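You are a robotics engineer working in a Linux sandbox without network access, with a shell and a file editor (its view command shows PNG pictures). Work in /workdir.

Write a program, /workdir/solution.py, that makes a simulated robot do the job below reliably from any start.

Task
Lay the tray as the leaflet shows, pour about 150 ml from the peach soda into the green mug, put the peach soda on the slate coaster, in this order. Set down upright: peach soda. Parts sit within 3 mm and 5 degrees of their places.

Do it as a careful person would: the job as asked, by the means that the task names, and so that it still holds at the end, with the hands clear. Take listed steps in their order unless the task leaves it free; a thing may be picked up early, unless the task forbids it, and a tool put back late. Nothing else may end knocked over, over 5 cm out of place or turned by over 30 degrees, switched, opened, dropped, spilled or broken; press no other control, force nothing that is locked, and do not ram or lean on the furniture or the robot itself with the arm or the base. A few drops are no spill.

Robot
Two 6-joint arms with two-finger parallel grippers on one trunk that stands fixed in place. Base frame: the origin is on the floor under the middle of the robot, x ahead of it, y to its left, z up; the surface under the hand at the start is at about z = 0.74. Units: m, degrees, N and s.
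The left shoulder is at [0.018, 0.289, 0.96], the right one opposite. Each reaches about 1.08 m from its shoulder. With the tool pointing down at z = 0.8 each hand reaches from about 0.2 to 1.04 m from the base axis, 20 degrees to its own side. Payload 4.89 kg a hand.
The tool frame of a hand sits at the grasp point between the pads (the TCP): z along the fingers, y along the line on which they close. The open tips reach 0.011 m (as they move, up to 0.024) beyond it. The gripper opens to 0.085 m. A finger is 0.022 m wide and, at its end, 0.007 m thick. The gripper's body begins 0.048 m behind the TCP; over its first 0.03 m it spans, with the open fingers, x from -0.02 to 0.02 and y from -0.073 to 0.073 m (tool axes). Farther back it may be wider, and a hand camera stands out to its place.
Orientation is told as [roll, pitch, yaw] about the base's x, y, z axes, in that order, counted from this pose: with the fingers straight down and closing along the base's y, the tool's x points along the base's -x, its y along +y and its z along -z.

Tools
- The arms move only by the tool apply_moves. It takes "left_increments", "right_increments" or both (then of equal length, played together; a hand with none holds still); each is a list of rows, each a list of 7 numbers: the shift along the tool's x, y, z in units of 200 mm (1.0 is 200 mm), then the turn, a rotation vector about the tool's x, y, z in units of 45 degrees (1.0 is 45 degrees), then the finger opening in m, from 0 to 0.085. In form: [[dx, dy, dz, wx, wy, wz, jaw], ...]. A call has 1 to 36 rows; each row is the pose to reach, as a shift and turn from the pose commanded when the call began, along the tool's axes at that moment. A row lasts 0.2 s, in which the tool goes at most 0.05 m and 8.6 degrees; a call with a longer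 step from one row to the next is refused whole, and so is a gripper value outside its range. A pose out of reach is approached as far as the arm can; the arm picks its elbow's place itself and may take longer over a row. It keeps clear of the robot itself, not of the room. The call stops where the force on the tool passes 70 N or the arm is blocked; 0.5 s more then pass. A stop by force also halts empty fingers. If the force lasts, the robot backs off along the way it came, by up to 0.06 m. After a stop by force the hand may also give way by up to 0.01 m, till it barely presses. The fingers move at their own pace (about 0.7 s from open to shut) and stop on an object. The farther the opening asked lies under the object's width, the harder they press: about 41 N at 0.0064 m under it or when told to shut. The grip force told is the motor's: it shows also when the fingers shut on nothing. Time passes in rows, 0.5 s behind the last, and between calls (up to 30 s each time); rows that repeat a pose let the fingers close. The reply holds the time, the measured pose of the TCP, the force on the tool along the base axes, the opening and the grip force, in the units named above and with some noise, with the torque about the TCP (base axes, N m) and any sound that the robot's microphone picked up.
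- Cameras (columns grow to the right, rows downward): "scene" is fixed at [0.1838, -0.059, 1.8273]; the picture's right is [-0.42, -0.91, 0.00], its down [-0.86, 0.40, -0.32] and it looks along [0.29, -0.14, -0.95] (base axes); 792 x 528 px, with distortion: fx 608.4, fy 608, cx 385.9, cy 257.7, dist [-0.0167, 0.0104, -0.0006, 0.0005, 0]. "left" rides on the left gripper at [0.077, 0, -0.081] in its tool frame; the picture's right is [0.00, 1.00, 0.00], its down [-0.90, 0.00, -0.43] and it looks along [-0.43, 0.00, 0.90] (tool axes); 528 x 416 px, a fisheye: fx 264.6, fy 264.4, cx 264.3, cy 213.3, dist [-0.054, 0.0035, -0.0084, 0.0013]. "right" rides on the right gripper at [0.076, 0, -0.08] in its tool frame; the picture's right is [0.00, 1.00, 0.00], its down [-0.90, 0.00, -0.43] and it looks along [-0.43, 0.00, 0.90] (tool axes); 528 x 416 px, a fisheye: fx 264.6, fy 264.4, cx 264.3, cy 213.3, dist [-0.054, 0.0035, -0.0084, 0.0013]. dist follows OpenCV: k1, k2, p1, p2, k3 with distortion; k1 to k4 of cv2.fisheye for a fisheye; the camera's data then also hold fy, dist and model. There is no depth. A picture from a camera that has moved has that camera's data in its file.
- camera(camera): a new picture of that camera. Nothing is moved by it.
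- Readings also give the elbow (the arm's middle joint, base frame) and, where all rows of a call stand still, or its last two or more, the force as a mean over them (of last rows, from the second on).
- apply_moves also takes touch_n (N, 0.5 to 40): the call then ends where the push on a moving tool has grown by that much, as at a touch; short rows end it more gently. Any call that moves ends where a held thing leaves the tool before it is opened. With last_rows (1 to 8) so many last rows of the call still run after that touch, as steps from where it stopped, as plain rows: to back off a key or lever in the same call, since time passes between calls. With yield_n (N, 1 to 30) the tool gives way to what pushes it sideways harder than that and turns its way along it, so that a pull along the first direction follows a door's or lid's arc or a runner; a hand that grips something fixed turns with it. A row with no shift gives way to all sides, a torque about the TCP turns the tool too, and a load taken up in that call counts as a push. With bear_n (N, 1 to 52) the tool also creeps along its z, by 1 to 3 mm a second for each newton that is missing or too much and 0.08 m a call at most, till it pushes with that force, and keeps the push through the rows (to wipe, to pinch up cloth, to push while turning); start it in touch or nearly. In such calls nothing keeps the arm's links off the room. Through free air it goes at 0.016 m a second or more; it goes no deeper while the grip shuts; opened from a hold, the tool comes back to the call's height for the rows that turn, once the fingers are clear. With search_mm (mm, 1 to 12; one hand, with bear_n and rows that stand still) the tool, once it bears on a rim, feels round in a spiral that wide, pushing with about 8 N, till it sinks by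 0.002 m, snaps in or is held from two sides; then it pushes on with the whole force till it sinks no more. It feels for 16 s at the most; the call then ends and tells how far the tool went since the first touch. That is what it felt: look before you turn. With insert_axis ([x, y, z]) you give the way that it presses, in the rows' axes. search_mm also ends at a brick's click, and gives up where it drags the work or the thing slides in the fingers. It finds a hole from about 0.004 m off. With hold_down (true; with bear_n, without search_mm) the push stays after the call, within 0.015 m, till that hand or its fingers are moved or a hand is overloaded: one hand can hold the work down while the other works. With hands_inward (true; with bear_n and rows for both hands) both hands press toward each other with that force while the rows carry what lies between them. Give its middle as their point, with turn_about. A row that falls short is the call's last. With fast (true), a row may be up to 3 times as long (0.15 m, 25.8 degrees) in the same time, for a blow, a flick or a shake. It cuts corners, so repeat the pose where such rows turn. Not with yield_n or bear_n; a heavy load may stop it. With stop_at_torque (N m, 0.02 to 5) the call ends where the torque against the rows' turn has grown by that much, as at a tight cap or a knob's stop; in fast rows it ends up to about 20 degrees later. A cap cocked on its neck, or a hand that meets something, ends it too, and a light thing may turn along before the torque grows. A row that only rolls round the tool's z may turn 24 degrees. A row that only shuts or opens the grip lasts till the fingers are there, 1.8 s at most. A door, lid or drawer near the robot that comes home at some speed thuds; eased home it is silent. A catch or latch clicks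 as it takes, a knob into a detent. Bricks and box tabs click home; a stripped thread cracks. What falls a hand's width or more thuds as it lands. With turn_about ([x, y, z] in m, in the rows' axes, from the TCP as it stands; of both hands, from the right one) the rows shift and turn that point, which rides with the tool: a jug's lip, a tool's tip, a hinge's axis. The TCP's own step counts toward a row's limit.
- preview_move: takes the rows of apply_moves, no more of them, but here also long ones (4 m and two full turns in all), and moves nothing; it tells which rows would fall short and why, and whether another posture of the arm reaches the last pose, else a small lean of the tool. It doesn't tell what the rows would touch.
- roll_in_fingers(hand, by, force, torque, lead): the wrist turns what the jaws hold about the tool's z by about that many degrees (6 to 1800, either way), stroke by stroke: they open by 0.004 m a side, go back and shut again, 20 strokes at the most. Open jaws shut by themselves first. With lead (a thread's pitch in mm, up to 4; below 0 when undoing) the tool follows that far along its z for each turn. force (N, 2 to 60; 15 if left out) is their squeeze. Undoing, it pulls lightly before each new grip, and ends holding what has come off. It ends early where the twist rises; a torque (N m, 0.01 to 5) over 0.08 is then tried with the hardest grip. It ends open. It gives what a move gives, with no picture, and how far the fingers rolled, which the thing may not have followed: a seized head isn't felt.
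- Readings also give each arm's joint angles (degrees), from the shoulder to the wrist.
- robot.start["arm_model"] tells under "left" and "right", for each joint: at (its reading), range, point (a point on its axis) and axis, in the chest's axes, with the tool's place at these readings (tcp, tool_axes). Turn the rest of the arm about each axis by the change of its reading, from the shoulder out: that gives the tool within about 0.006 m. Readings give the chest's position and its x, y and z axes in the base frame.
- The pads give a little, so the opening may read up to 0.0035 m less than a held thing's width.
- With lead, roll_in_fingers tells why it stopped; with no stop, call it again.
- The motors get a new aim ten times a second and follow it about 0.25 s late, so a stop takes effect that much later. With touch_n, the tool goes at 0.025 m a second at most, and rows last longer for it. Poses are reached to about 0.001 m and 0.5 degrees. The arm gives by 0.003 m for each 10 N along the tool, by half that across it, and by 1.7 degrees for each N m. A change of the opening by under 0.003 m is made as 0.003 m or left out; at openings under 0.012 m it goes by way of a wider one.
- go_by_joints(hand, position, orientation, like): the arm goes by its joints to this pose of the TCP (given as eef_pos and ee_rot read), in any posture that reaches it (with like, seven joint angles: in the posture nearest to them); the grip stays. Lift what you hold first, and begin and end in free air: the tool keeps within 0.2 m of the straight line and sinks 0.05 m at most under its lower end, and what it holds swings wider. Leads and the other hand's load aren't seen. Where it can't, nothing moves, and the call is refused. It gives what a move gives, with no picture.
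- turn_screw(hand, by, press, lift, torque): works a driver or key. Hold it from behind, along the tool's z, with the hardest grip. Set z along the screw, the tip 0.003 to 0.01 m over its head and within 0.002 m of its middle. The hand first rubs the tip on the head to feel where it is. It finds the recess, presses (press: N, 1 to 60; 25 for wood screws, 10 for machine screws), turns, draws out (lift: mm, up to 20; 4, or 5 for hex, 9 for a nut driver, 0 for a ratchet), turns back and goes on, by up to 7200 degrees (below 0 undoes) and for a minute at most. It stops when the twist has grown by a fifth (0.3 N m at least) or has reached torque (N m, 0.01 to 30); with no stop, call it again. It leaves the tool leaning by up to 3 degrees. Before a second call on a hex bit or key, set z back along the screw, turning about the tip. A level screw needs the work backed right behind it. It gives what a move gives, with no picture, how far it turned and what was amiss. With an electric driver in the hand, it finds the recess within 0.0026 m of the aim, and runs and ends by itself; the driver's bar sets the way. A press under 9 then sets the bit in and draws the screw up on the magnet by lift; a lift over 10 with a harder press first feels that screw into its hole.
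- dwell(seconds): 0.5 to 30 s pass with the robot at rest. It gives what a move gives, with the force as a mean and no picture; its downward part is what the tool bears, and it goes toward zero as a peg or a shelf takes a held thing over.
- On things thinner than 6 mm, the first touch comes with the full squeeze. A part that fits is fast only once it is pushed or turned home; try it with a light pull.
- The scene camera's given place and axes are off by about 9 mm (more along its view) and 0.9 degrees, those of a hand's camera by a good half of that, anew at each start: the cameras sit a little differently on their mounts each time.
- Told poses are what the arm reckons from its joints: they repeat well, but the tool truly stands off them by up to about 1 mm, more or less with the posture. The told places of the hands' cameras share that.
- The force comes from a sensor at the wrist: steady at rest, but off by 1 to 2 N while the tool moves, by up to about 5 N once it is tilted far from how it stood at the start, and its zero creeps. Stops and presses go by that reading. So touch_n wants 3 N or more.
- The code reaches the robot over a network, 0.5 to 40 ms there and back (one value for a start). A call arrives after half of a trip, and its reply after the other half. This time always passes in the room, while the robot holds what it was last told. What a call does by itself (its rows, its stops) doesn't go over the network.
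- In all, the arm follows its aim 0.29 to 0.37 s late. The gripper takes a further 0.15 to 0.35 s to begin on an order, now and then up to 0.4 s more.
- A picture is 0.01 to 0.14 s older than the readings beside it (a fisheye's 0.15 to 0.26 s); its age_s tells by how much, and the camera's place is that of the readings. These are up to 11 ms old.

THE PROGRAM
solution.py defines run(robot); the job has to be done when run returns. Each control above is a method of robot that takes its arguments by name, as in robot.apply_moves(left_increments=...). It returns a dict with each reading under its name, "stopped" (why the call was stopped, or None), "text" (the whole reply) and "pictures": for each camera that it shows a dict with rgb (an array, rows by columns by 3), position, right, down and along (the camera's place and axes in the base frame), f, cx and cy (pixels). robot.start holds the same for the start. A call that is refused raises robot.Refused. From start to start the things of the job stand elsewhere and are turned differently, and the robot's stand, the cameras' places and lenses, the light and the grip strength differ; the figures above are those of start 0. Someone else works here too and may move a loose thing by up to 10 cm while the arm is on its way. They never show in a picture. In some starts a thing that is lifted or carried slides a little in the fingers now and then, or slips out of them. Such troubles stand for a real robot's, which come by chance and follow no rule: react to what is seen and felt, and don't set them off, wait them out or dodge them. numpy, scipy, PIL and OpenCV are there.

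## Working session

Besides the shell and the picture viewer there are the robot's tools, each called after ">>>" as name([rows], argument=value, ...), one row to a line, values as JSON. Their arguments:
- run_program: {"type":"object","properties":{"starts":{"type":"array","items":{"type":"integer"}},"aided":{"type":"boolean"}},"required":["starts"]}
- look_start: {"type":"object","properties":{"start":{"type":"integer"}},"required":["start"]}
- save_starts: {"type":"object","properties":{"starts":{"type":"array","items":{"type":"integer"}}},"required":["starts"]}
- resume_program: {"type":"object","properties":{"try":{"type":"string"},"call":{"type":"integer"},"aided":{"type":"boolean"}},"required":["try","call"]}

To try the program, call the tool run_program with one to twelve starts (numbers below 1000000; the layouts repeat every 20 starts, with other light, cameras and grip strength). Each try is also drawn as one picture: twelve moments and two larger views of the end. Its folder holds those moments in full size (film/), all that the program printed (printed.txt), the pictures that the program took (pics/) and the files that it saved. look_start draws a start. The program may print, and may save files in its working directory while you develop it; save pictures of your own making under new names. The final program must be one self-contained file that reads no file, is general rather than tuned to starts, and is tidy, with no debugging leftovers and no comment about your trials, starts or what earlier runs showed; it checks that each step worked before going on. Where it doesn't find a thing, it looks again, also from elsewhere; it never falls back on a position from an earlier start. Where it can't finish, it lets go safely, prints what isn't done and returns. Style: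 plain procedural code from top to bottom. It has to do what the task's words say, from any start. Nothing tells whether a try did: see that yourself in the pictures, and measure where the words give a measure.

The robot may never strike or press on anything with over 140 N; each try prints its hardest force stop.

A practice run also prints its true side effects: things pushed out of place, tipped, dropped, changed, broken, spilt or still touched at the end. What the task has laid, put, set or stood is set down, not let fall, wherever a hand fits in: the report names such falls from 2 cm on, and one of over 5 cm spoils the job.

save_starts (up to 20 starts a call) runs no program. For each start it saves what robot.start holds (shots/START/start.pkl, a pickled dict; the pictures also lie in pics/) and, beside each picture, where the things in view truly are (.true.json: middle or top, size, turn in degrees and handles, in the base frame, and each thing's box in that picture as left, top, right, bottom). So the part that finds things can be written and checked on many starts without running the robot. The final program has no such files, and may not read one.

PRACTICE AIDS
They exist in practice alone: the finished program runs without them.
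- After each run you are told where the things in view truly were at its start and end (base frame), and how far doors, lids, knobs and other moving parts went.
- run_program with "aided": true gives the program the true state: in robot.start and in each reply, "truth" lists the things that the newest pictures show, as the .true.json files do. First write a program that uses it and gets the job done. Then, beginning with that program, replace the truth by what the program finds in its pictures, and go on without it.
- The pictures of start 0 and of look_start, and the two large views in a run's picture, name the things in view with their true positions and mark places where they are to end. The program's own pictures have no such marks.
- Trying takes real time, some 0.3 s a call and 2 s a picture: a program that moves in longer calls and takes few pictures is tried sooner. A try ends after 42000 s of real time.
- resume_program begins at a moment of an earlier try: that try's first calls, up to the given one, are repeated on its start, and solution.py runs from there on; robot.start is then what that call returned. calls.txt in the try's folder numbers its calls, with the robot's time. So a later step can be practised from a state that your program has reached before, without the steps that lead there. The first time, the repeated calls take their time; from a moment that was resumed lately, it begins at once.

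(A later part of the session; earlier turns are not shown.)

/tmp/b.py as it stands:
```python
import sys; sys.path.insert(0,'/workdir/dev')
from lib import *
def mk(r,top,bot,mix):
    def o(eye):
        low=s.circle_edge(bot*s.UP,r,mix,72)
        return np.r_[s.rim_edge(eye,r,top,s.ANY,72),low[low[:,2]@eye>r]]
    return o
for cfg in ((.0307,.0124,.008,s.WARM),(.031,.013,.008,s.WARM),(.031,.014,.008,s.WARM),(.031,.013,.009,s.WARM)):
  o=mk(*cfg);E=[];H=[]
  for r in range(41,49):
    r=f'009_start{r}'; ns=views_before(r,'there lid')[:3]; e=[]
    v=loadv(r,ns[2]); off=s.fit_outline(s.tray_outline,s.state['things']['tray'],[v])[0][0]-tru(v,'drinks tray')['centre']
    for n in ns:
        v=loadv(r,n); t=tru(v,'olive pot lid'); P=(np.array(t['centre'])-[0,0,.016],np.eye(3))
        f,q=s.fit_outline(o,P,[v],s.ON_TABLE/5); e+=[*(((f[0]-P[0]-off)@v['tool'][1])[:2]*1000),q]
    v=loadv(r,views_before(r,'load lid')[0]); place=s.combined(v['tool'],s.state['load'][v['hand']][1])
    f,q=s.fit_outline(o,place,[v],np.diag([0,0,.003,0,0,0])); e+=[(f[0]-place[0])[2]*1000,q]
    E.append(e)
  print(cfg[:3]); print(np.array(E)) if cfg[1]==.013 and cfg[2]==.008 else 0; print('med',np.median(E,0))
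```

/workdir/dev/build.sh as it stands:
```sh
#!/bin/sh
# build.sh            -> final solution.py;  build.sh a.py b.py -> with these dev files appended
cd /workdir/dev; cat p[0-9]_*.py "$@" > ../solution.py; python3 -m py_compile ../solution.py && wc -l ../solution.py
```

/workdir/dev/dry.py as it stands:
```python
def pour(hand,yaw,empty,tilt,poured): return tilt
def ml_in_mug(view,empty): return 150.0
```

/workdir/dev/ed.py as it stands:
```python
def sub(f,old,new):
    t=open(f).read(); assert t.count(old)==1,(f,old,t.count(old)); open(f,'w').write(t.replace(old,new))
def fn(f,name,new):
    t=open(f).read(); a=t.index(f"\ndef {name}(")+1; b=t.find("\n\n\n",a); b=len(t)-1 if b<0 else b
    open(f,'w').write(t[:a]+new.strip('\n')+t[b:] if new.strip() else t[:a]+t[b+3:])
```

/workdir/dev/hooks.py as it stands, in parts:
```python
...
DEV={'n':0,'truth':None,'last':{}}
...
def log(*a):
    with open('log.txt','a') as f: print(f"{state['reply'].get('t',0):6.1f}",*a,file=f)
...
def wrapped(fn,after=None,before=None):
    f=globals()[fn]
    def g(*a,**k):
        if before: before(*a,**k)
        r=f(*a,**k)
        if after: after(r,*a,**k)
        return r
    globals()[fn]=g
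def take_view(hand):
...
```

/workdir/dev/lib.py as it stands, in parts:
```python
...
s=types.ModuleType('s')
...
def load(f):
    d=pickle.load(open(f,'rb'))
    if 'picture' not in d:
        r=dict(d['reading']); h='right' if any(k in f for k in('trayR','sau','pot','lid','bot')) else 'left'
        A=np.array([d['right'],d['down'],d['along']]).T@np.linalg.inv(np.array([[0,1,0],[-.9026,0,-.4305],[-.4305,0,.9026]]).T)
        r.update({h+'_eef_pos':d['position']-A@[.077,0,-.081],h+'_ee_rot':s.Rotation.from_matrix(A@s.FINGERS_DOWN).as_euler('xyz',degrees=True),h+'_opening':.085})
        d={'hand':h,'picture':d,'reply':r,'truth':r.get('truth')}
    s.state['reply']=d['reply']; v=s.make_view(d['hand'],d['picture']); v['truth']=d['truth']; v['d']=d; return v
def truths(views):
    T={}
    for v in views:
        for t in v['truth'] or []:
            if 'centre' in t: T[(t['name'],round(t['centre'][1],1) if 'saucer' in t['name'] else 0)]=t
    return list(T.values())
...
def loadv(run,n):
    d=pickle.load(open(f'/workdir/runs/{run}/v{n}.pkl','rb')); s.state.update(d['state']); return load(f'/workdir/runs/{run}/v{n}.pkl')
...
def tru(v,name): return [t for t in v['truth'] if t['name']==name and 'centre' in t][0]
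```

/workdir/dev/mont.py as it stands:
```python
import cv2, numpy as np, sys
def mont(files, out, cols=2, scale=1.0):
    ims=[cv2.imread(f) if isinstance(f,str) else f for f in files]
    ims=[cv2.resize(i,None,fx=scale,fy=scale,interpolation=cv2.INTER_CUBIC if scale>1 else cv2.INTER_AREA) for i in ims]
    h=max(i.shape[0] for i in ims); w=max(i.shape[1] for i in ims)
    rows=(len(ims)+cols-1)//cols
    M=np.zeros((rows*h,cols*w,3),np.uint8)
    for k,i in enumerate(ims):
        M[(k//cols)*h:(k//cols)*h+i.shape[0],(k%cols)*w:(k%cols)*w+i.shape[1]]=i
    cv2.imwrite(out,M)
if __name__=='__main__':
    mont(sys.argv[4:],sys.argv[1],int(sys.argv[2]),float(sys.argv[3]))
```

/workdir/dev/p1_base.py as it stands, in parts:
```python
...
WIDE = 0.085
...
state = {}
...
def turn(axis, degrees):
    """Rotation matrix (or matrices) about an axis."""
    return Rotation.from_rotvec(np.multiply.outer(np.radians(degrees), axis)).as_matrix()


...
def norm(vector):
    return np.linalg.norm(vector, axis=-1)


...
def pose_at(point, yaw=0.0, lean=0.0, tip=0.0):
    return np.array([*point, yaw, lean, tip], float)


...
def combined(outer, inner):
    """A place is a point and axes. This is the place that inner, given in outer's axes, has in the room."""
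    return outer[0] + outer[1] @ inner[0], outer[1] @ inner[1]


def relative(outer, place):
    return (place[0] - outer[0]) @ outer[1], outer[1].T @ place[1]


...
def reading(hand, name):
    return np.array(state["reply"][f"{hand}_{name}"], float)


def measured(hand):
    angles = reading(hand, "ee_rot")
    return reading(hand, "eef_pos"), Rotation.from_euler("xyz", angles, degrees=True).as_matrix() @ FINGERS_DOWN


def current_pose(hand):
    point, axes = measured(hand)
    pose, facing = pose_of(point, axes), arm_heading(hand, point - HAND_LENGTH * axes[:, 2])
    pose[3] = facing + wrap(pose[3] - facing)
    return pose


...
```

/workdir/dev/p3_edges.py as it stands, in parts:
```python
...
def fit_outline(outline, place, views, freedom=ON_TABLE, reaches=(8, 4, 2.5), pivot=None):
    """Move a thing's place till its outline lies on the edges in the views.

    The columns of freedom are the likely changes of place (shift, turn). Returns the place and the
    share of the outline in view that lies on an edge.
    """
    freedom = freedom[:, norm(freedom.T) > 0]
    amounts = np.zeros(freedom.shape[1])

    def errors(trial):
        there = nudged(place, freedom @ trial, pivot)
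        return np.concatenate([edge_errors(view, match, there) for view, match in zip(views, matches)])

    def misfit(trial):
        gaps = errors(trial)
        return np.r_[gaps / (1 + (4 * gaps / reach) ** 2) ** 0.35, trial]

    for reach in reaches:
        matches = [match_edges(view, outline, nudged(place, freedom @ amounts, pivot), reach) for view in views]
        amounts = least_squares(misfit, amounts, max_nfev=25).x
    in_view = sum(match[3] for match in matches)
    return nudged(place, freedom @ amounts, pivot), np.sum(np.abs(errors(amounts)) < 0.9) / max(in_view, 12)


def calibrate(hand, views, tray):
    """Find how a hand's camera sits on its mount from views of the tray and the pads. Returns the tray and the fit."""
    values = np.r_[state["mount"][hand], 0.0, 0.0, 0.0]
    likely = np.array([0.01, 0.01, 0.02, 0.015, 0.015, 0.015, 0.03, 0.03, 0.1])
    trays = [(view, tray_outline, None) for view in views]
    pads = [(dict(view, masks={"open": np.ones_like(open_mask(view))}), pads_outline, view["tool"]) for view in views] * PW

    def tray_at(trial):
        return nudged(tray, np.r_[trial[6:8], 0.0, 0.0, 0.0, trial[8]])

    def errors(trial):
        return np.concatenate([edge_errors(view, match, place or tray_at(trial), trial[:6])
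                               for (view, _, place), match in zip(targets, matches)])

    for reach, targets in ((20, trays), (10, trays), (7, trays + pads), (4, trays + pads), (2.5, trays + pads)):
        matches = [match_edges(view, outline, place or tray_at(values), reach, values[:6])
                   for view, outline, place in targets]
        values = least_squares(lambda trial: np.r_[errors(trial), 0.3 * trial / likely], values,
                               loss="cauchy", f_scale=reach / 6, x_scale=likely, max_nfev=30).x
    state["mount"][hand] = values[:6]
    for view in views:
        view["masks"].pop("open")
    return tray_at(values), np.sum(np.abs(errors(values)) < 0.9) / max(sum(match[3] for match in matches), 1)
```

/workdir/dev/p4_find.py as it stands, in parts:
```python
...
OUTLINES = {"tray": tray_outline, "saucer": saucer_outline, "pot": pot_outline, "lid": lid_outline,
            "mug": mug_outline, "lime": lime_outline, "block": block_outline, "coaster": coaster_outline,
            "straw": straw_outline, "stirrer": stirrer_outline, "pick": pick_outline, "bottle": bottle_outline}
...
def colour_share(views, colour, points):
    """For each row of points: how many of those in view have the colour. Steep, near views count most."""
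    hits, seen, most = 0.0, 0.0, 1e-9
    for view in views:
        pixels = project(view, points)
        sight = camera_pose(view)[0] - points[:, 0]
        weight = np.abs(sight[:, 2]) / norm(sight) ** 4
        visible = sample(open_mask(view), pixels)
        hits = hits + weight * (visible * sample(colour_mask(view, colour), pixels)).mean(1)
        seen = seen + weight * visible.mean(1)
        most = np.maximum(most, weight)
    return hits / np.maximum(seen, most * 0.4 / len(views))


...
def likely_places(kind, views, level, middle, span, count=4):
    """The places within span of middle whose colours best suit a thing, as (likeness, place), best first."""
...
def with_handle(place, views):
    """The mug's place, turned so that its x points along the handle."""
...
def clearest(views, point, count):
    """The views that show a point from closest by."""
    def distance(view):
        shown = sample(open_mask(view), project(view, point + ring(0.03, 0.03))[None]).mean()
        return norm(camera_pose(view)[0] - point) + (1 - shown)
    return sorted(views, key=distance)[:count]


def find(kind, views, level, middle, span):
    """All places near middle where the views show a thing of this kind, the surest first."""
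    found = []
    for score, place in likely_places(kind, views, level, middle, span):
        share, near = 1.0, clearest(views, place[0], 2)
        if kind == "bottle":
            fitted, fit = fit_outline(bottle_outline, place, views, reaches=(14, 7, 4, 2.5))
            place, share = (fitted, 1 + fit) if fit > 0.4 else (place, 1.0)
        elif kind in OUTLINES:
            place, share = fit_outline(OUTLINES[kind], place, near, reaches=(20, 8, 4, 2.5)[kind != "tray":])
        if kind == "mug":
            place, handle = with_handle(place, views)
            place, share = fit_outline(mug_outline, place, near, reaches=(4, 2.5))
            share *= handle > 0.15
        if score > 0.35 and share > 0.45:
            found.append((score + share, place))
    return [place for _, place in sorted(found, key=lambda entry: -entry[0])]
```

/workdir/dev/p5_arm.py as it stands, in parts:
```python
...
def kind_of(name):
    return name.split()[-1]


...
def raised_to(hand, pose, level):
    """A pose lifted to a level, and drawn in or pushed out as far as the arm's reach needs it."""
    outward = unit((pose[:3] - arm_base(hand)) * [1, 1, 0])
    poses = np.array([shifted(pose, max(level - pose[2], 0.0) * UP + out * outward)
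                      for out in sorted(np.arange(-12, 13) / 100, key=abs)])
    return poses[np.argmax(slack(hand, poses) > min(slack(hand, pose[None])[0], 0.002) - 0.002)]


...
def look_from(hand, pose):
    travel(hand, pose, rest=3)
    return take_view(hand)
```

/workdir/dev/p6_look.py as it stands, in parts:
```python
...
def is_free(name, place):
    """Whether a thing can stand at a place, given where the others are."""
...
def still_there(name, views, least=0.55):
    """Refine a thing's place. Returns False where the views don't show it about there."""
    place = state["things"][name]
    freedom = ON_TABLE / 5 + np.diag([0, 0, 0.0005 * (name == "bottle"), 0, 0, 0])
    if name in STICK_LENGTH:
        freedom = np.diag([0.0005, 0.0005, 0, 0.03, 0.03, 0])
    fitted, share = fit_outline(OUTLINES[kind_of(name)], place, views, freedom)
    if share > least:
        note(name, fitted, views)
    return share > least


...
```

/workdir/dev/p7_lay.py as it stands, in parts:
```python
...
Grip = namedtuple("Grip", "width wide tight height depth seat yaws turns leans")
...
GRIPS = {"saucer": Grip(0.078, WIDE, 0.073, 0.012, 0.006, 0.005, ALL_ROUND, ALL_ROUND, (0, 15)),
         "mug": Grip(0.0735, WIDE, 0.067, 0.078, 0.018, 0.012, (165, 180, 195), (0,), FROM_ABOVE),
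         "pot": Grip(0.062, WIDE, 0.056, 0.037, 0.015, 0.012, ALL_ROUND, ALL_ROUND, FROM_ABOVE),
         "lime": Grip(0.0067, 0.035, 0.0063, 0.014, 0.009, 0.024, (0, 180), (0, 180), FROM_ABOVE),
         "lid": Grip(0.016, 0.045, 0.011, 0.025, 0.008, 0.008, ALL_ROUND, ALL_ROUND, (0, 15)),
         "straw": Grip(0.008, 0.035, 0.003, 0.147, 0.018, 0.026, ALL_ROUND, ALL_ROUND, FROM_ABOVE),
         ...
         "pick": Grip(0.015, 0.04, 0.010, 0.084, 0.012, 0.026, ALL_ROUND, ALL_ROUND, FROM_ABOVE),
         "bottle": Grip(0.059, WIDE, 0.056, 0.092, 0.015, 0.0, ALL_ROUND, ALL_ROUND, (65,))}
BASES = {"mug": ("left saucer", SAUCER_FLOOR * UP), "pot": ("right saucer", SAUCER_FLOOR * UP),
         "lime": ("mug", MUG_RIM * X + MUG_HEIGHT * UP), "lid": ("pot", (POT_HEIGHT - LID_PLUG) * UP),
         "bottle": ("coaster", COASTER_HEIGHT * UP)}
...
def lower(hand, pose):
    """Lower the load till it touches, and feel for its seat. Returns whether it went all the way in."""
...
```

```bash
cd /workdir/dev; export OMP_NUM_THREADS=1; cat > t_cal3.py <<'E'
from lib import *
import re
num=lambda t:np.array([float(x) for x in t.split()])
s.PW=1; rows=[]
MID={'saucer':(0,0,.008),'pot':(0,0,.025),'lid':(0,0,.016),'mug':(.0175,0,.044),'lime':(0,0,0)}
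FR=[s.ON_TABLE/5,s.ON_TABLE/5+np.diag([0,0,.001,0,0,0]),s.ON_TABLE/5+np.diag([0,0,.001,.005,.005,0])]
for d in sorted(glob.glob('../runs/013_*')+glob.glob('../runs/009_*')):
    run=d.split('/')[-1]; loadv(run,9); tray=s.state['things']['tray']; s.state['mount']={h:np.zeros(6) for h in s.HANDS}
    for h,ns in(('left',(1,3,4,5)),('right',(2,6,7,8))): s.calibrate(h,[load(f'{d}/v{n}.pkl') for n in ns],tray)
    L=open(d+'/log.txt').read().split('\n')
    for i,l in enumerate(L):
        if ' load ' in l and 'there tray' in L[i+1] and 'err' in l and 'err' in L[i+1] and any(k in l for k in('saucer','mug','pot','lid','lime')):
            n,h=re.search(r'view v(\d+) (\w+)',[x for x in L[:i] if ' view v' in x][-1]).groups()
            v=load(f'{d}/v{n}.pkl'); y=s.current_pose(h)[3]; st=v['d']['state']; name,held=st['load'][h]
            try: tt=np.r_[tru(v,'drinks tray')['centre'][:2],.74]
            except IndexError: continue
            a=num(re.search(r'err \[(.*?)\]',l).group(1))-num(re.search(r' d \[(.*?)\]',l).group(1))@v['tool'][1].T
            g=s.relative((tt,np.eye(3)),s.combined(v['tool'],held))[0]-.03*s.UP; E=[]
            for F in FR:
                p=s.fit_outline(s.tray_outline,tray,[v],F)[0]; b=(p[0]+p[1]@g-tt-g)*1000; E+=list(((b-a)@s.turn(s.UP,y))[:2])
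            rows.append((s.kind_of(name),run[-2:],h,E+[b[2],a[2],*np.degrees(p[1][:,2]@s.turn(s.UP,y))[:2],*(a@s.turn(s.UP,y))[:2]]))
for k in MID: E=np.array([r[3] for r in rows if r[0]==k]); print(k,len(E),'mean',E.mean(0),'\n       sd',E.std(0))
E=np.array([r[3] for r in rows]); print(E.std(0)); print(np.corrcoef(E.T)[[0,1,4,5]])
E
python3 t_cal3.py
```

```text
saucer 43 mean [ 0.16 -0.11  0.04 -0.03  0.05 -0.11  0.47  0.1  -0.03 -0.07  0.46  0.2 ] 
       sd [0.84 0.64 0.87 0.48 0.85 0.51 0.25 0.58 0.05 0.1  0.68 0.62]
pot 20 mean [-0.01  0.02 -0.03  0.12 -0.02  0.09  0.37  0.03 -0.04 -0.05  0.41 -0.07] 
       sd [0.63 0.58 0.63 0.55 0.64 0.56 0.24 0.31 0.03 0.08 0.8  0.57]
lid 19 mean [-0.45 -0.2  -0.52 -0.14 -0.45 -0.26  0.2   0.1   0.01 -0.08  0.87 -0.11] 
       sd [1.05 0.57 0.99 0.57 1.05 0.53 0.24 0.72 0.05 0.07 0.88 0.45]
mug 23 mean [-0.24  0.12 -0.23  0.1  -0.23  0.11  0.19  0.22  0.04  0.    0.73  0.12] 
       sd [1.18 0.72 1.19 0.73 1.18 0.74 0.26 1.05 0.08 0.05 1.01 0.48]
lime 21 mean [-0.61 -0.44 -0.63 -0.43 -0.56 -0.47  0.06  0.12  0.04 -0.01  1.    0.18] 
       sd [0.61 0.65 0.61 0.65 0.61 0.49 0.26 1.05 0.05 0.09 0.86 0.53]
[0.93 0.66 0.93 0.61 0.92 0.6  0.29 0.77 0.06 0.09 0.86 0.56]
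[[ 1.   -0.05  0.97 -0.05  0.97 -0.09  0.22  0.24 -0.04 -0.11 -0.68  0.1 ]
 [-0.05  1.   -0.02  0.93 -0.05  0.94 -0.11  0.03 -0.19 -0.11  0.02 -0.33]
 [ 0.97 -0.05  0.99 -0.06  1.   -0.09  0.15  0.23  0.01 -0.1  -0.73  0.08]
 [-0.09  0.94 -0.06  0.97 -0.09  1.   -0.08  0.04 -0.21 -0.09  0.06 -0.29]]
```

```bash
cd /workdir/runs; cat > ../dev/t_low.py <<'E'
import glob,re,sys,collections
G=collections.defaultdict(list);S=collections.defaultdict(list)
for d in sorted(glob.glob(sys.argv[1])):
    for l in open(d+'/log.txt'):
        m=re.search(r' load (?:left |right )?(\w+)',l)
        if m: k=m.group(1)
        m=re.search(r'lower( failed)? \[(.*?)\]',l)
        if m: G[k].append(m.group(2).split()[2]+'F'*bool(m.group(1)))
        m=re.search(r'ttilt (\d+)',l)
        if m: tt=m.group(1)
        m=re.search(r'SITS( NOT)? (?:left |right )?(\w+) (\S+)',l)
        if m: S[m.group(2)].append(m.group(3).lstrip('0')+(f'/{tt}°' if tt!='0' else ''))
    for k in S: S[k].append('|')
for k in G: print(k,'gap',*G[k]); print('    sits',*S[k])
E
python3 ../dev/t_low.py '013_*'; grep -m1 -B12 -A3 'SITS left saucer' 013_start50/log.txt | cut -c1-140
```

```text
saucer gap 0.4 0.6 0.6 0. 0.8 0.5 0.4 4.9F 4.5F 3.1F 2.7 0.8 1.4 0.9 0.3 -0.1 0.2 -0.1 -0.4 -0.1 0.7 -0.4 -0.1 -0.3 -0. 0.3 -0.1
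    sits .34 .33 | .48/2° .08 | .23 .31 | .47 .31 | .27 .14 | .07 .04 | .29 .33 | .34 .23 | .45 .35 | .31 .19 | .37 .08 | .07 .32 |
mug gap -0. 1.6 -0.1 -0.3 0. -0. -0.3 -0.1 -0.2 0.2 -0.5 -0. -0.1 -0.2
    sits .46 | .91/2° .38/2° | .37 | .57 | .15 | .12 | .13 | .67 .07 | .25 | .28 | .49 | .07 |
pot gap -0.4 -0.2 -0.4 0.3 -0.2 -0.1 -0.1 -0.1 0. -0.2 -0.2 -0.2
    sits .2 | .32 | .19 | .31 | .06 | .08 | .21 | .33 | .26 | .52 | .46 | .03 |
lime gap -0.2 0.6 -0.9 -0.2 -0.2 -0.1 -0.5 -0.2 -0. -0.8 -0.6 -0.3 -1.
    sits .24/1° | .21/2° | .41/1° | .55/1° | .36/1° | .22/1° | .61/1° .34/1° | .13/1° | .3/1° | .09/1° | .25/1° | .13/1° |
lid gap -0.4 -0.6 0.4 -0.9 0. -0.5 -0.4 -0.5 -0.2 -0.4 -0.6
    sits .55 | .24 | | .19 | .44 | .34 | .56 | .46 | .06 | .28 | .34 | .55 |
straw gap 0.1 -0.2 0. 0.1 -0. 0.2 -0.3 0.2 -0.3 -0.3 0.1 -0.2
    sits inf/3° | .87/2° .07 | .07 | .19 | .58/3° | inf/2° .1 | .48 | .21/1° | .25/1° | .19 | inf/3° | |
stirrer gap -0. -0. 0.1 2.5 2. -0.1 0.2 -0. 0. 0.1 0.2
    sits .25 | .88/3° .42/2° | .33/1° | .18 | .18 | 1.31/3° 1.12/2° .28 | .12 | .75/2° .31/1° | .48/1° | .1 | .48/1° | |
pick gap 0. -0.1 0.1 1.5 -0.1 -0.2 0.2 -0.1 -0.1 -0.3 0.
    sits .14 | .11 | .16 | .17 | .66/3° .38/2° | .17 | .18 | .08 | .68/3° .15 | .12 | .63/3° | |
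bottle gap 0.4 0.4 12.8F 12.4F 12.2F 11.8F 1.3 0.5 -0.5 0.9 -0.2 6.4F 5.6F 3.7F 3.1F 0.3 1.3 0.3
    sits .12 | .1 | | .06 | .06 | .17 | .08 | .01 | | .08 | .06 | .03 |
  65.7   jaw right 73.0 77.6 N 18.8
  67.0   route right 3 z 0.819 to [522.9  71.7 799.   29.8   0.    0. ]
  69.7 view v13 right
  69.7   load left saucer q 0.81 d [0. 0. 0.] [523.1  72.2 787.9] tilt 0.4 yaw 29.9 | err [ 0.1  0.2 -0.1] ttilt 1
  69.7   there tray q 0.94 [539.3   1.  760.5] tilt 0.0 yaw -0.1 | err [-0.7  1.   0.5] ttilt 0
  71.9   move right off [-0.5 -0.2 -0. ] F [-0.3 -1.1 -0.1]  
  73.5   move right off [-0.2  0.3 10.6] F [-0.1 -1.1  0. ] TOUCH 
  73.5   lower [-0.2  0.3  0.6] [29.9  0.   0. ]
  75.0   jaw right 85.0 85.2 N 0.2
  77.1 view v14 right
  77.1   there tray q 0.98 [539.1   0.3 760.5] tilt 0.0 yaw -0.2 | err [-0.9  0.3  0.5] ttilt 0
  77.1   there left saucer q 0.69 [521.9  73.8 757. ] tilt 0.0 yaw 30.0 | err [-0.1  0.8 -1. ] ttilt 2
  77.1 SITS left saucer 0.48 [-0.4  1.4  0. ] tilt 0.0
  77.1 plan right saucer ('left', 0, 315)
  77.1   route right 3 z 1.1 to [ 360. -700. 1100.  -30.    0.    0.]
  83.3   route left 4 z 1.101 to [345.9 -58.7 844.7 -45.    0.    0. ]
```

```bash
cd /workdir/dev; export OMP_NUM_THREADS=1; python3 - <<'E'
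from ed import *
sub('p3_edges.py',' for view in views] * PW',' for view in views]')
sub('p3_edges.py','''    return tray_at(values), np.sum(np.abs(errors(values)) < 0.9) / max(sum(match[3] for match in matches), 1)''',
'''    return fit_outline(tray_outline, tray_at(values), views, reaches=(2.5,))''')
sub('p6_look.py','''np.diag([0, 0, 0.0005 * (name == "bottle"), 0, 0, 0])''','''np.diag([0, 0, 0.0005 * (name in ("bottle", "tray")), 0, 0, 0])''')
sub('p7_lay.py','Grip(0.059, WIDE, 0.056, 0.092,','Grip(0.059, WIDE, 0.056, 0.076,')
sub('p4_find.py','return hits / np.maximum(seen, most * 0.4 / len(views))','return hits / np.maximum(seen, np.maximum(most * 0.4 / len(views), FLOOR))')
E
cat > t_surv.py <<'E'
# margin between true and best false candidates in the survey
from lib import *
import time
NM={'saucer':'cork saucer','pot':'olive pot','lid':'olive pot lid','mug':'green mug','lime':'lime slice','block':'straw block','coaster':'slate coaster','bottle':'peach soda'}
s.FLOOR=float(sys.argv[2]) if len(sys.argv)>2 else 0
R={k:([],[]) for k in NM}
for d in sorted(glob.glob('../runs/013_*')+glob.glob('../runs/009_*'))[int(sys.argv[1])::2]:
    run=d.split('/')[-1]; loadv(run,9); th=s.state['things']; s.state['things']={k:th[k] for k in('tray','leaflet')}
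    V=[load(f'{d}/v{n}.pkl') for n in range(1,9)]; T=truths(V)
    for k,n in NM.items():
        for sc,p in s.likely_places(k,V,.78 if k=='lime' else .74,*s.WHOLE_TABLE):
            near=s.clearest(V,p[0],2)
            if k=='bottle': p2,q=s.fit_outline(s.bottle_outline,p,V,reaches=(14,7,4,2.5))
            else: p,q=s.fit_outline(s.OUTLINES[k],p,near)
            if k=='mug': p,hd=s.with_handle(p,V); p,q=s.fit_outline(s.OUTLINES[k],p,near,reaches=(4,2.5))
            e=min(s.norm((t['centre']-p[0])[:2]) for t in T if t['name']==n)
            if s.is_free(k,p): R[k][int(e>.03)].append((round(sc+q,2),round(sc,2),round(q,2),run[-2:]))
for k,(a,b) in R.items(): print(k,len(a),'true low sc',min(x[1] for x in a),'low q',min(x[2] for x in a),'low sum',min(a)[0],'| false',*[f'{x[1]}/{x[2]}@{x[3]}' for x in sorted(b)[::-1][:4]])
E
python3 t_surv.py 0 2.0 > o0 & python3 t_surv.py 1 2.0 > o1; wait; cat o0 o1
```

```text
saucer 20 true low sc 0.87 low q 0.67 low sum 1.58 | false 0.21/0.31@57 0.2/0.24@55 0.19/0.21@49
pot 10 true low sc 0.6 low q 0.74 low sum 1.48 | false 0.31/0.31@45 0.21/0.17@51 0.19/0.1@57 0.16/0.09@49
lid 10 true low sc 0.85 low q 0.69 low sum 1.54 | false 0.57/0.4@51 0.44/0.41@41 0.46/0.39@45 0.42/0.35@43
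mug 12 true low sc 0.37 low q 0.13 low sum 0.51 | false 0.17/0.25@57 0.16/0.25@53 0.25/0.09@49
lime 10 true low sc 0.7 low q 0.72 low sum 1.47 | false 0.48/0.2@51 0.32/0.34@47 0.35/0.19@43 0.31/0.2@41
block 10 true low sc 0.68 low q 0.61 low sum 1.36 | false 0.35/0.25@53 0.4/0.19@49 0.4/0.13@51 0.32/0.21@57
coaster 10 true low sc 0.76 low q 0.82 low sum 1.58 | false 0.4/0.45@49 0.39/0.45@47 0.32/0.42@51 0.24/0.47@53
bottle 11 true low sc 0.65 low q 0.18 low sum 0.83 | false 0.75/0.79@55 0.59/0.36@43 0.68/0.22@49 0.58/0.32@45
saucer 20 true low sc 0.76 low q 0.52 low sum 1.28 | false 0.22/0.31@44 0.21/0.24@42 0.21/0.24@50
pot 10 true low sc 0.58 low q 0.44 low sum 1.01 | false 0.22/0.21@56 0.19/0.15@58 0.19/0.08@48
lid 10 true low sc 0.88 low q 0.72 low sum 1.61 | false 0.47/0.36@54 0.43/0.38@56 0.52/0.24@52 0.3/0.39@42
mug 12 true low sc 0.34 low q 0.11 low sum 0.52 | false 0.38/0.17@44 0.33/0.07@52
lime 10 true low sc 0.68 low q 0.71 low sum 1.58 | false 0.37/0.28@56 0.37/0.28@48 0.26/0.32@68 0.21/0.38@58
block 10 true low sc 0.69 low q 0.72 low sum 1.48 | false 0.33/0.36@52 0.36/0.21@42 0.31/0.21@58 0.39/0.1@46
coaster 10 true low sc 0.92 low q 0.69 low sum 1.67 | false 0.33/0.71@48 0.35/0.55@68 0.42/0.43@46 0.36/0.42@44
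bottle 10 true low sc 0.81 low q 0.39 low sum 1.45 | false 0.78/0.46@42 0.71/0.33@56 0.62/0.29@52 0.77/0.07@52
```

```bash
cd /workdir/dev; export OMP_NUM_THREADS=1; python3 - <<'E'
from ed import *
sub('p4_find.py','hits, seen, most = 0.0, 0.0, 1e-9','hits, seen, most = 0.0, 0.0, 0.0')
sub('p4_find.py','np.maximum(most * 0.4 / len(views), FLOOR))','np.maximum(most * 0.4 / len(views), 2.0))')
E
cat > t1.py <<'E'
from lib import *
for d in sorted(glob.glob('../runs/013_*')+glob.glob('../runs/009_*'))[int(sys.argv[1])::2]:
    run=d.split('/')[-1]; loadv(run,9); th=s.state['things']; s.state['things']={k:th[k] for k in('tray','leaflet')}
    V=[load(f'{d}/v{n}.pkl') for n in range(1,9)]; T=truths(V); t=[t for t in T if t['name']=='peach soda'][0]['centre']; line=run[-2:]+str(t[:2])
    for sc,p in s.likely_places('bottle',V,.74,*s.WHOLE_TABLE):
        p2,q=s.fit_outline(s.bottle_outline,p,V,reaches=(14,7,4,2.5))
        if sc>.5: line+=f" | {sc:.2f}/{q:.2f} {((p[0]-t)[:2]*1000).round()} {((p2[0]-t)[:2]*1000).round()}"
    print(line)
E
python3 t1.py 0 > o0 & python3 t1.py 1 > o1; wait; cat o0 o1
```

```text
41[0.536, -0.417] | 0.92/0.77 [ 5. -2.] [-0.  0.]
43[0.561, -0.349] | 0.92/0.59 [-6.  7.] [-1.  1.] | 0.78/0.07 [  34. -336.] [  14. -339.] | 0.62/0.07 [  33. -291.] [  33. -289.] | 0.59/0.36 [ 116. -392.] [ 113. -412.]
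45[0.5, -0.282] | 1.05/0.58 [ 4. -2.] [1. 1.] | 0.67/0.07 [  43. -395.] [  27. -408.] | 0.58/0.32 [ 134. -460.] [ 125. -477.]
47[0.446, -0.522] | 0.88/0.66 [-7. 14.] [0. 0.] | 0.65/0.18 [ 11. -25.] [  8. -15.] | 0.63/0.08 [ -87. -165.] [ -79. -153.]
49[0.653, -0.349] | 0.99/0.70 [-5.  6.] [1. 1.] | 0.74/0.08 [  -9. -410.] [ -26. -403.] | 0.68/0.22 [ 218. -377.] [ 237. -421.] | 0.57/0.07 [  -9. -344.] [ -26. -402.]
51[0.467, 0.07] | 0.81/0.64 [12. -6.] [ 0. -0.] | 0.76/0.07 [  78. -805.] [  59. -802.] | 0.61/0.05 [  79. -751.] [  77. -756.]
53[0.546, -0.37] | 0.95/0.67 [-2.  8.] [1. 0.] | 0.70/0.07 [   3. -359.] [ -17. -364.] | 0.62/0.09 [   2. -307.] [  -0. -317.]
55[0.775, -0.458] | 0.97/0.79 [-15.  12.] [1. 1.] | 0.75/0.79 [ 36. -30.] [1. 1.] | 0.60/0.06 [-131. -283.] [-133. -281.]
57[0.711, -0.184] | 0.71/0.75 [ 5. -7.] [ 0. -1.] | 0.65/0.06 [-114. -459.] [-115. -467.] | 0.63/0.09 [-112. -511.] [-134. -505.] | 0.52/0.34 [ -37. -564.] [ -36. -579.]
59[0.477, -0.263] | 1.03/0.45 [-1.  1.] [-0.  2.] | 0.78/0.04 [ 117. -409.] [  98. -426.] | 0.62/0.19 [ 364. -406.] [ 352. -442.] | 0.59/0.08 [ 391. -453.] [ 377. -440.]
42[0.643, -0.406] | 1.05/0.79 [-13.   5.] [1. 0.] | 0.78/0.46 [ 38. -27.] [2. 1.] | 0.71/0.07 [ -98. -342.] [-117. -339.] | 0.61/0.09 [ -98. -297.] [ -82. -312.]
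44[0.739, -0.404] | 0.81/0.80 [-22.   4.] [-1. -0.] | 0.60/0.11 [-143. -356.] [-111. -375.] | 0.57/0.13 [ 41. -10.] [20. -1.]
46[0.539, -0.298] | 0.93/0.53 [-4.  9.] [0. 4.] | 0.59/0.10 [ -38. -187.] [ -43. -182.] | 0.56/0.09 [  49. -341.] [  36. -349.] | 0.56/0.10 [  81. -181.] [  71. -181.]
48[0.377, -0.294] | 0.99/0.61 [-1.  2.] [0. 1.] | 0.59/0.07 [  63. -425.] [  51. -441.]
50[0.477, -0.317] | 0.89/0.75 [ -9. -12.] [-1.  1.] | 0.56/0.05 [ -50. -439.] [ -52. -472.]
52[0.543, -0.282] | 0.97/0.50 [-3. 14.] [1. 2.] | 0.77/0.07 [  47. -361.] [  31. -362.] | 0.62/0.29 [ 106. -408.] [ 122. -425.] | 0.54/0.06 [  50. -306.] [  47. -305.]
54[0.462, -0.409] | 1.06/0.39 [ 0. -4.] [ 0. -1.] | 0.70/0.12 [ -17. -235.] [ -18. -237.]
56[0.635, -0.333] | 0.87/0.74 [-16.   7.] [-0.  0.] | 0.71/0.08 [ -42. -364.] [ -61. -361.] | 0.71/0.33 [  17. -423.] [  40. -431.] | 0.61/0.08 [ -41. -305.] [ -60. -357.]
58[0.547, -0.392] | 1.00/0.69 [ 1. -5.] [-0.  1.] | 0.58/0.07 [  -6. -348.] [ -23. -392.]
68[0.377, -0.294] | 0.91/0.56 [ 2. -1.] [-0. -1.] | 0.64/0.09 [  70. -453.] [  49. -451.] | 0.52/0.10 [ -29. -289.] [ -29. -283.] | 0.51/0.11 [ -25. -334.] [ -33. -348.]
```

```bash
cd /workdir/dev; python3 - <<'E'
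from ed import *
sub('p4_find.py','''            fitted, fit = fit_outline(bottle_outline, place, views, reaches=(14, 7, 4, 2.5))
            place, share = (fitted, 1 + fit) if fit > 0.4 else (place, 1.0)
''','''            place, share = fit_outline(bottle_outline, place, views, reaches=(14, 7, 4, 2.5))
''')
sub('p4_find.py','if score > 0.35 and share > 0.45:','if min(score, share) > 0.35 and score + share > 1.15:')
E
cat > dropper.py <<'E'

# ======== dev: let things fall on purpose during the carry
import os
RNG=np.random.default_rng(int.from_bytes(os.urandom(4),'little'))
class Dropper:
    def __init__(s,r): s.r=r; s.start=r.start; s.Refused=r.Refused
    def __getattr__(s,k): return getattr(s.r,k)
    def apply_moves(s,**k):
        for hand,(name,_) in state['load'].items():
            rows=k.get(hand+'_increments')
            if rows and DEV.get('carry') and name in DEV['drop']:
                DEV['drop'].remove(name); n=int(RNG.integers(0,max(len(rows)-5,1))); rows=[list(r) for r in rows[:n+4]]
                for r in rows[n:]: r[6]=min(r[6]+0.025,WIDE)
                log('!!DROPPING',name,n)
                r=s.r.apply_moves(**{hand+'_increments':rows}); r=dict(s.r.dwell(seconds=1.0)); r['stopped']='the held thing left the tool'; return r
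        return s.r.apply_moves(**k)
wrapped('route',lambda *a:DEV.update(carry=True))
wrapped('move',lambda *a,**k:DEV.update(carry=False))
_run2=run
def run(robot):
    DEV['drop']=DROPS(); print('drops',DEV['drop']); _run2(Dropper(robot))
E
cat > x8.py <<'E'

def DROPS():
    return [['lime','lid','straw','stirrer','pick'],['lime','pot','straw','stirrer','pick'],['lime','right saucer','straw','stirrer','pick'],['mug','right saucer','straw','stirrer','pick']][int(RNG.choice(4,p=[.4,.2,.2,.2]))]
GRIPS['bottle']=GRIPS['bottle']._replace(tight=float(RNG.uniform(0.046,0.055)))
_ih=is_holding
def is_holding(hand,name): return _ih(hand,name) if name!='bottle' else 0.04<reading(hand,'opening')<0.066
wrapped('squeeze',lambda r,hand,name:name=='bottle' and print('bottle ask',round(GRIPS['bottle'].tight*1000,1),reading(hand,'opening')*1000,reading(hand,'grip_force')))
_bring=bring
def bring(name):
    if name in BASES and BASES[name][0] not in state['laid']: return
    try: _bring(name)
    except RuntimeError as e:
        log('!!FAILED',name,e)
        for hand in list(state['load']):
            if is_holding(hand,name): raise
            state['load'].pop(hand); state['jaw'][hand]=WIDE; p=measured(hand)[0]; log('!!SLIP at',p*1000); take_view(hand)
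            state['things'].pop(name)
            for k,(dy,yaw,z) in enumerate(((0,0,1.05),(.0,-70,.97),(0,70,.97))):
                try: look_from(hand,raised_to(hand,pose_at([p[0],p[1]+dy,.9],yaw),z))
                except RuntimeError as e: log('!!look',e)
                L=[t for t in DEV['truth'] or [] if t['name']==NM[kind_of(name)] and 'centre' in t]
                if L: t=min(L,key=lambda t:norm(t['centre']-p)); p=np.array(t['centre']); k==2 and log('!!lies',t)
E
./build.sh hooks.py dry.py dropper.py x8.py
```

```text
1480 ../solution.py
```

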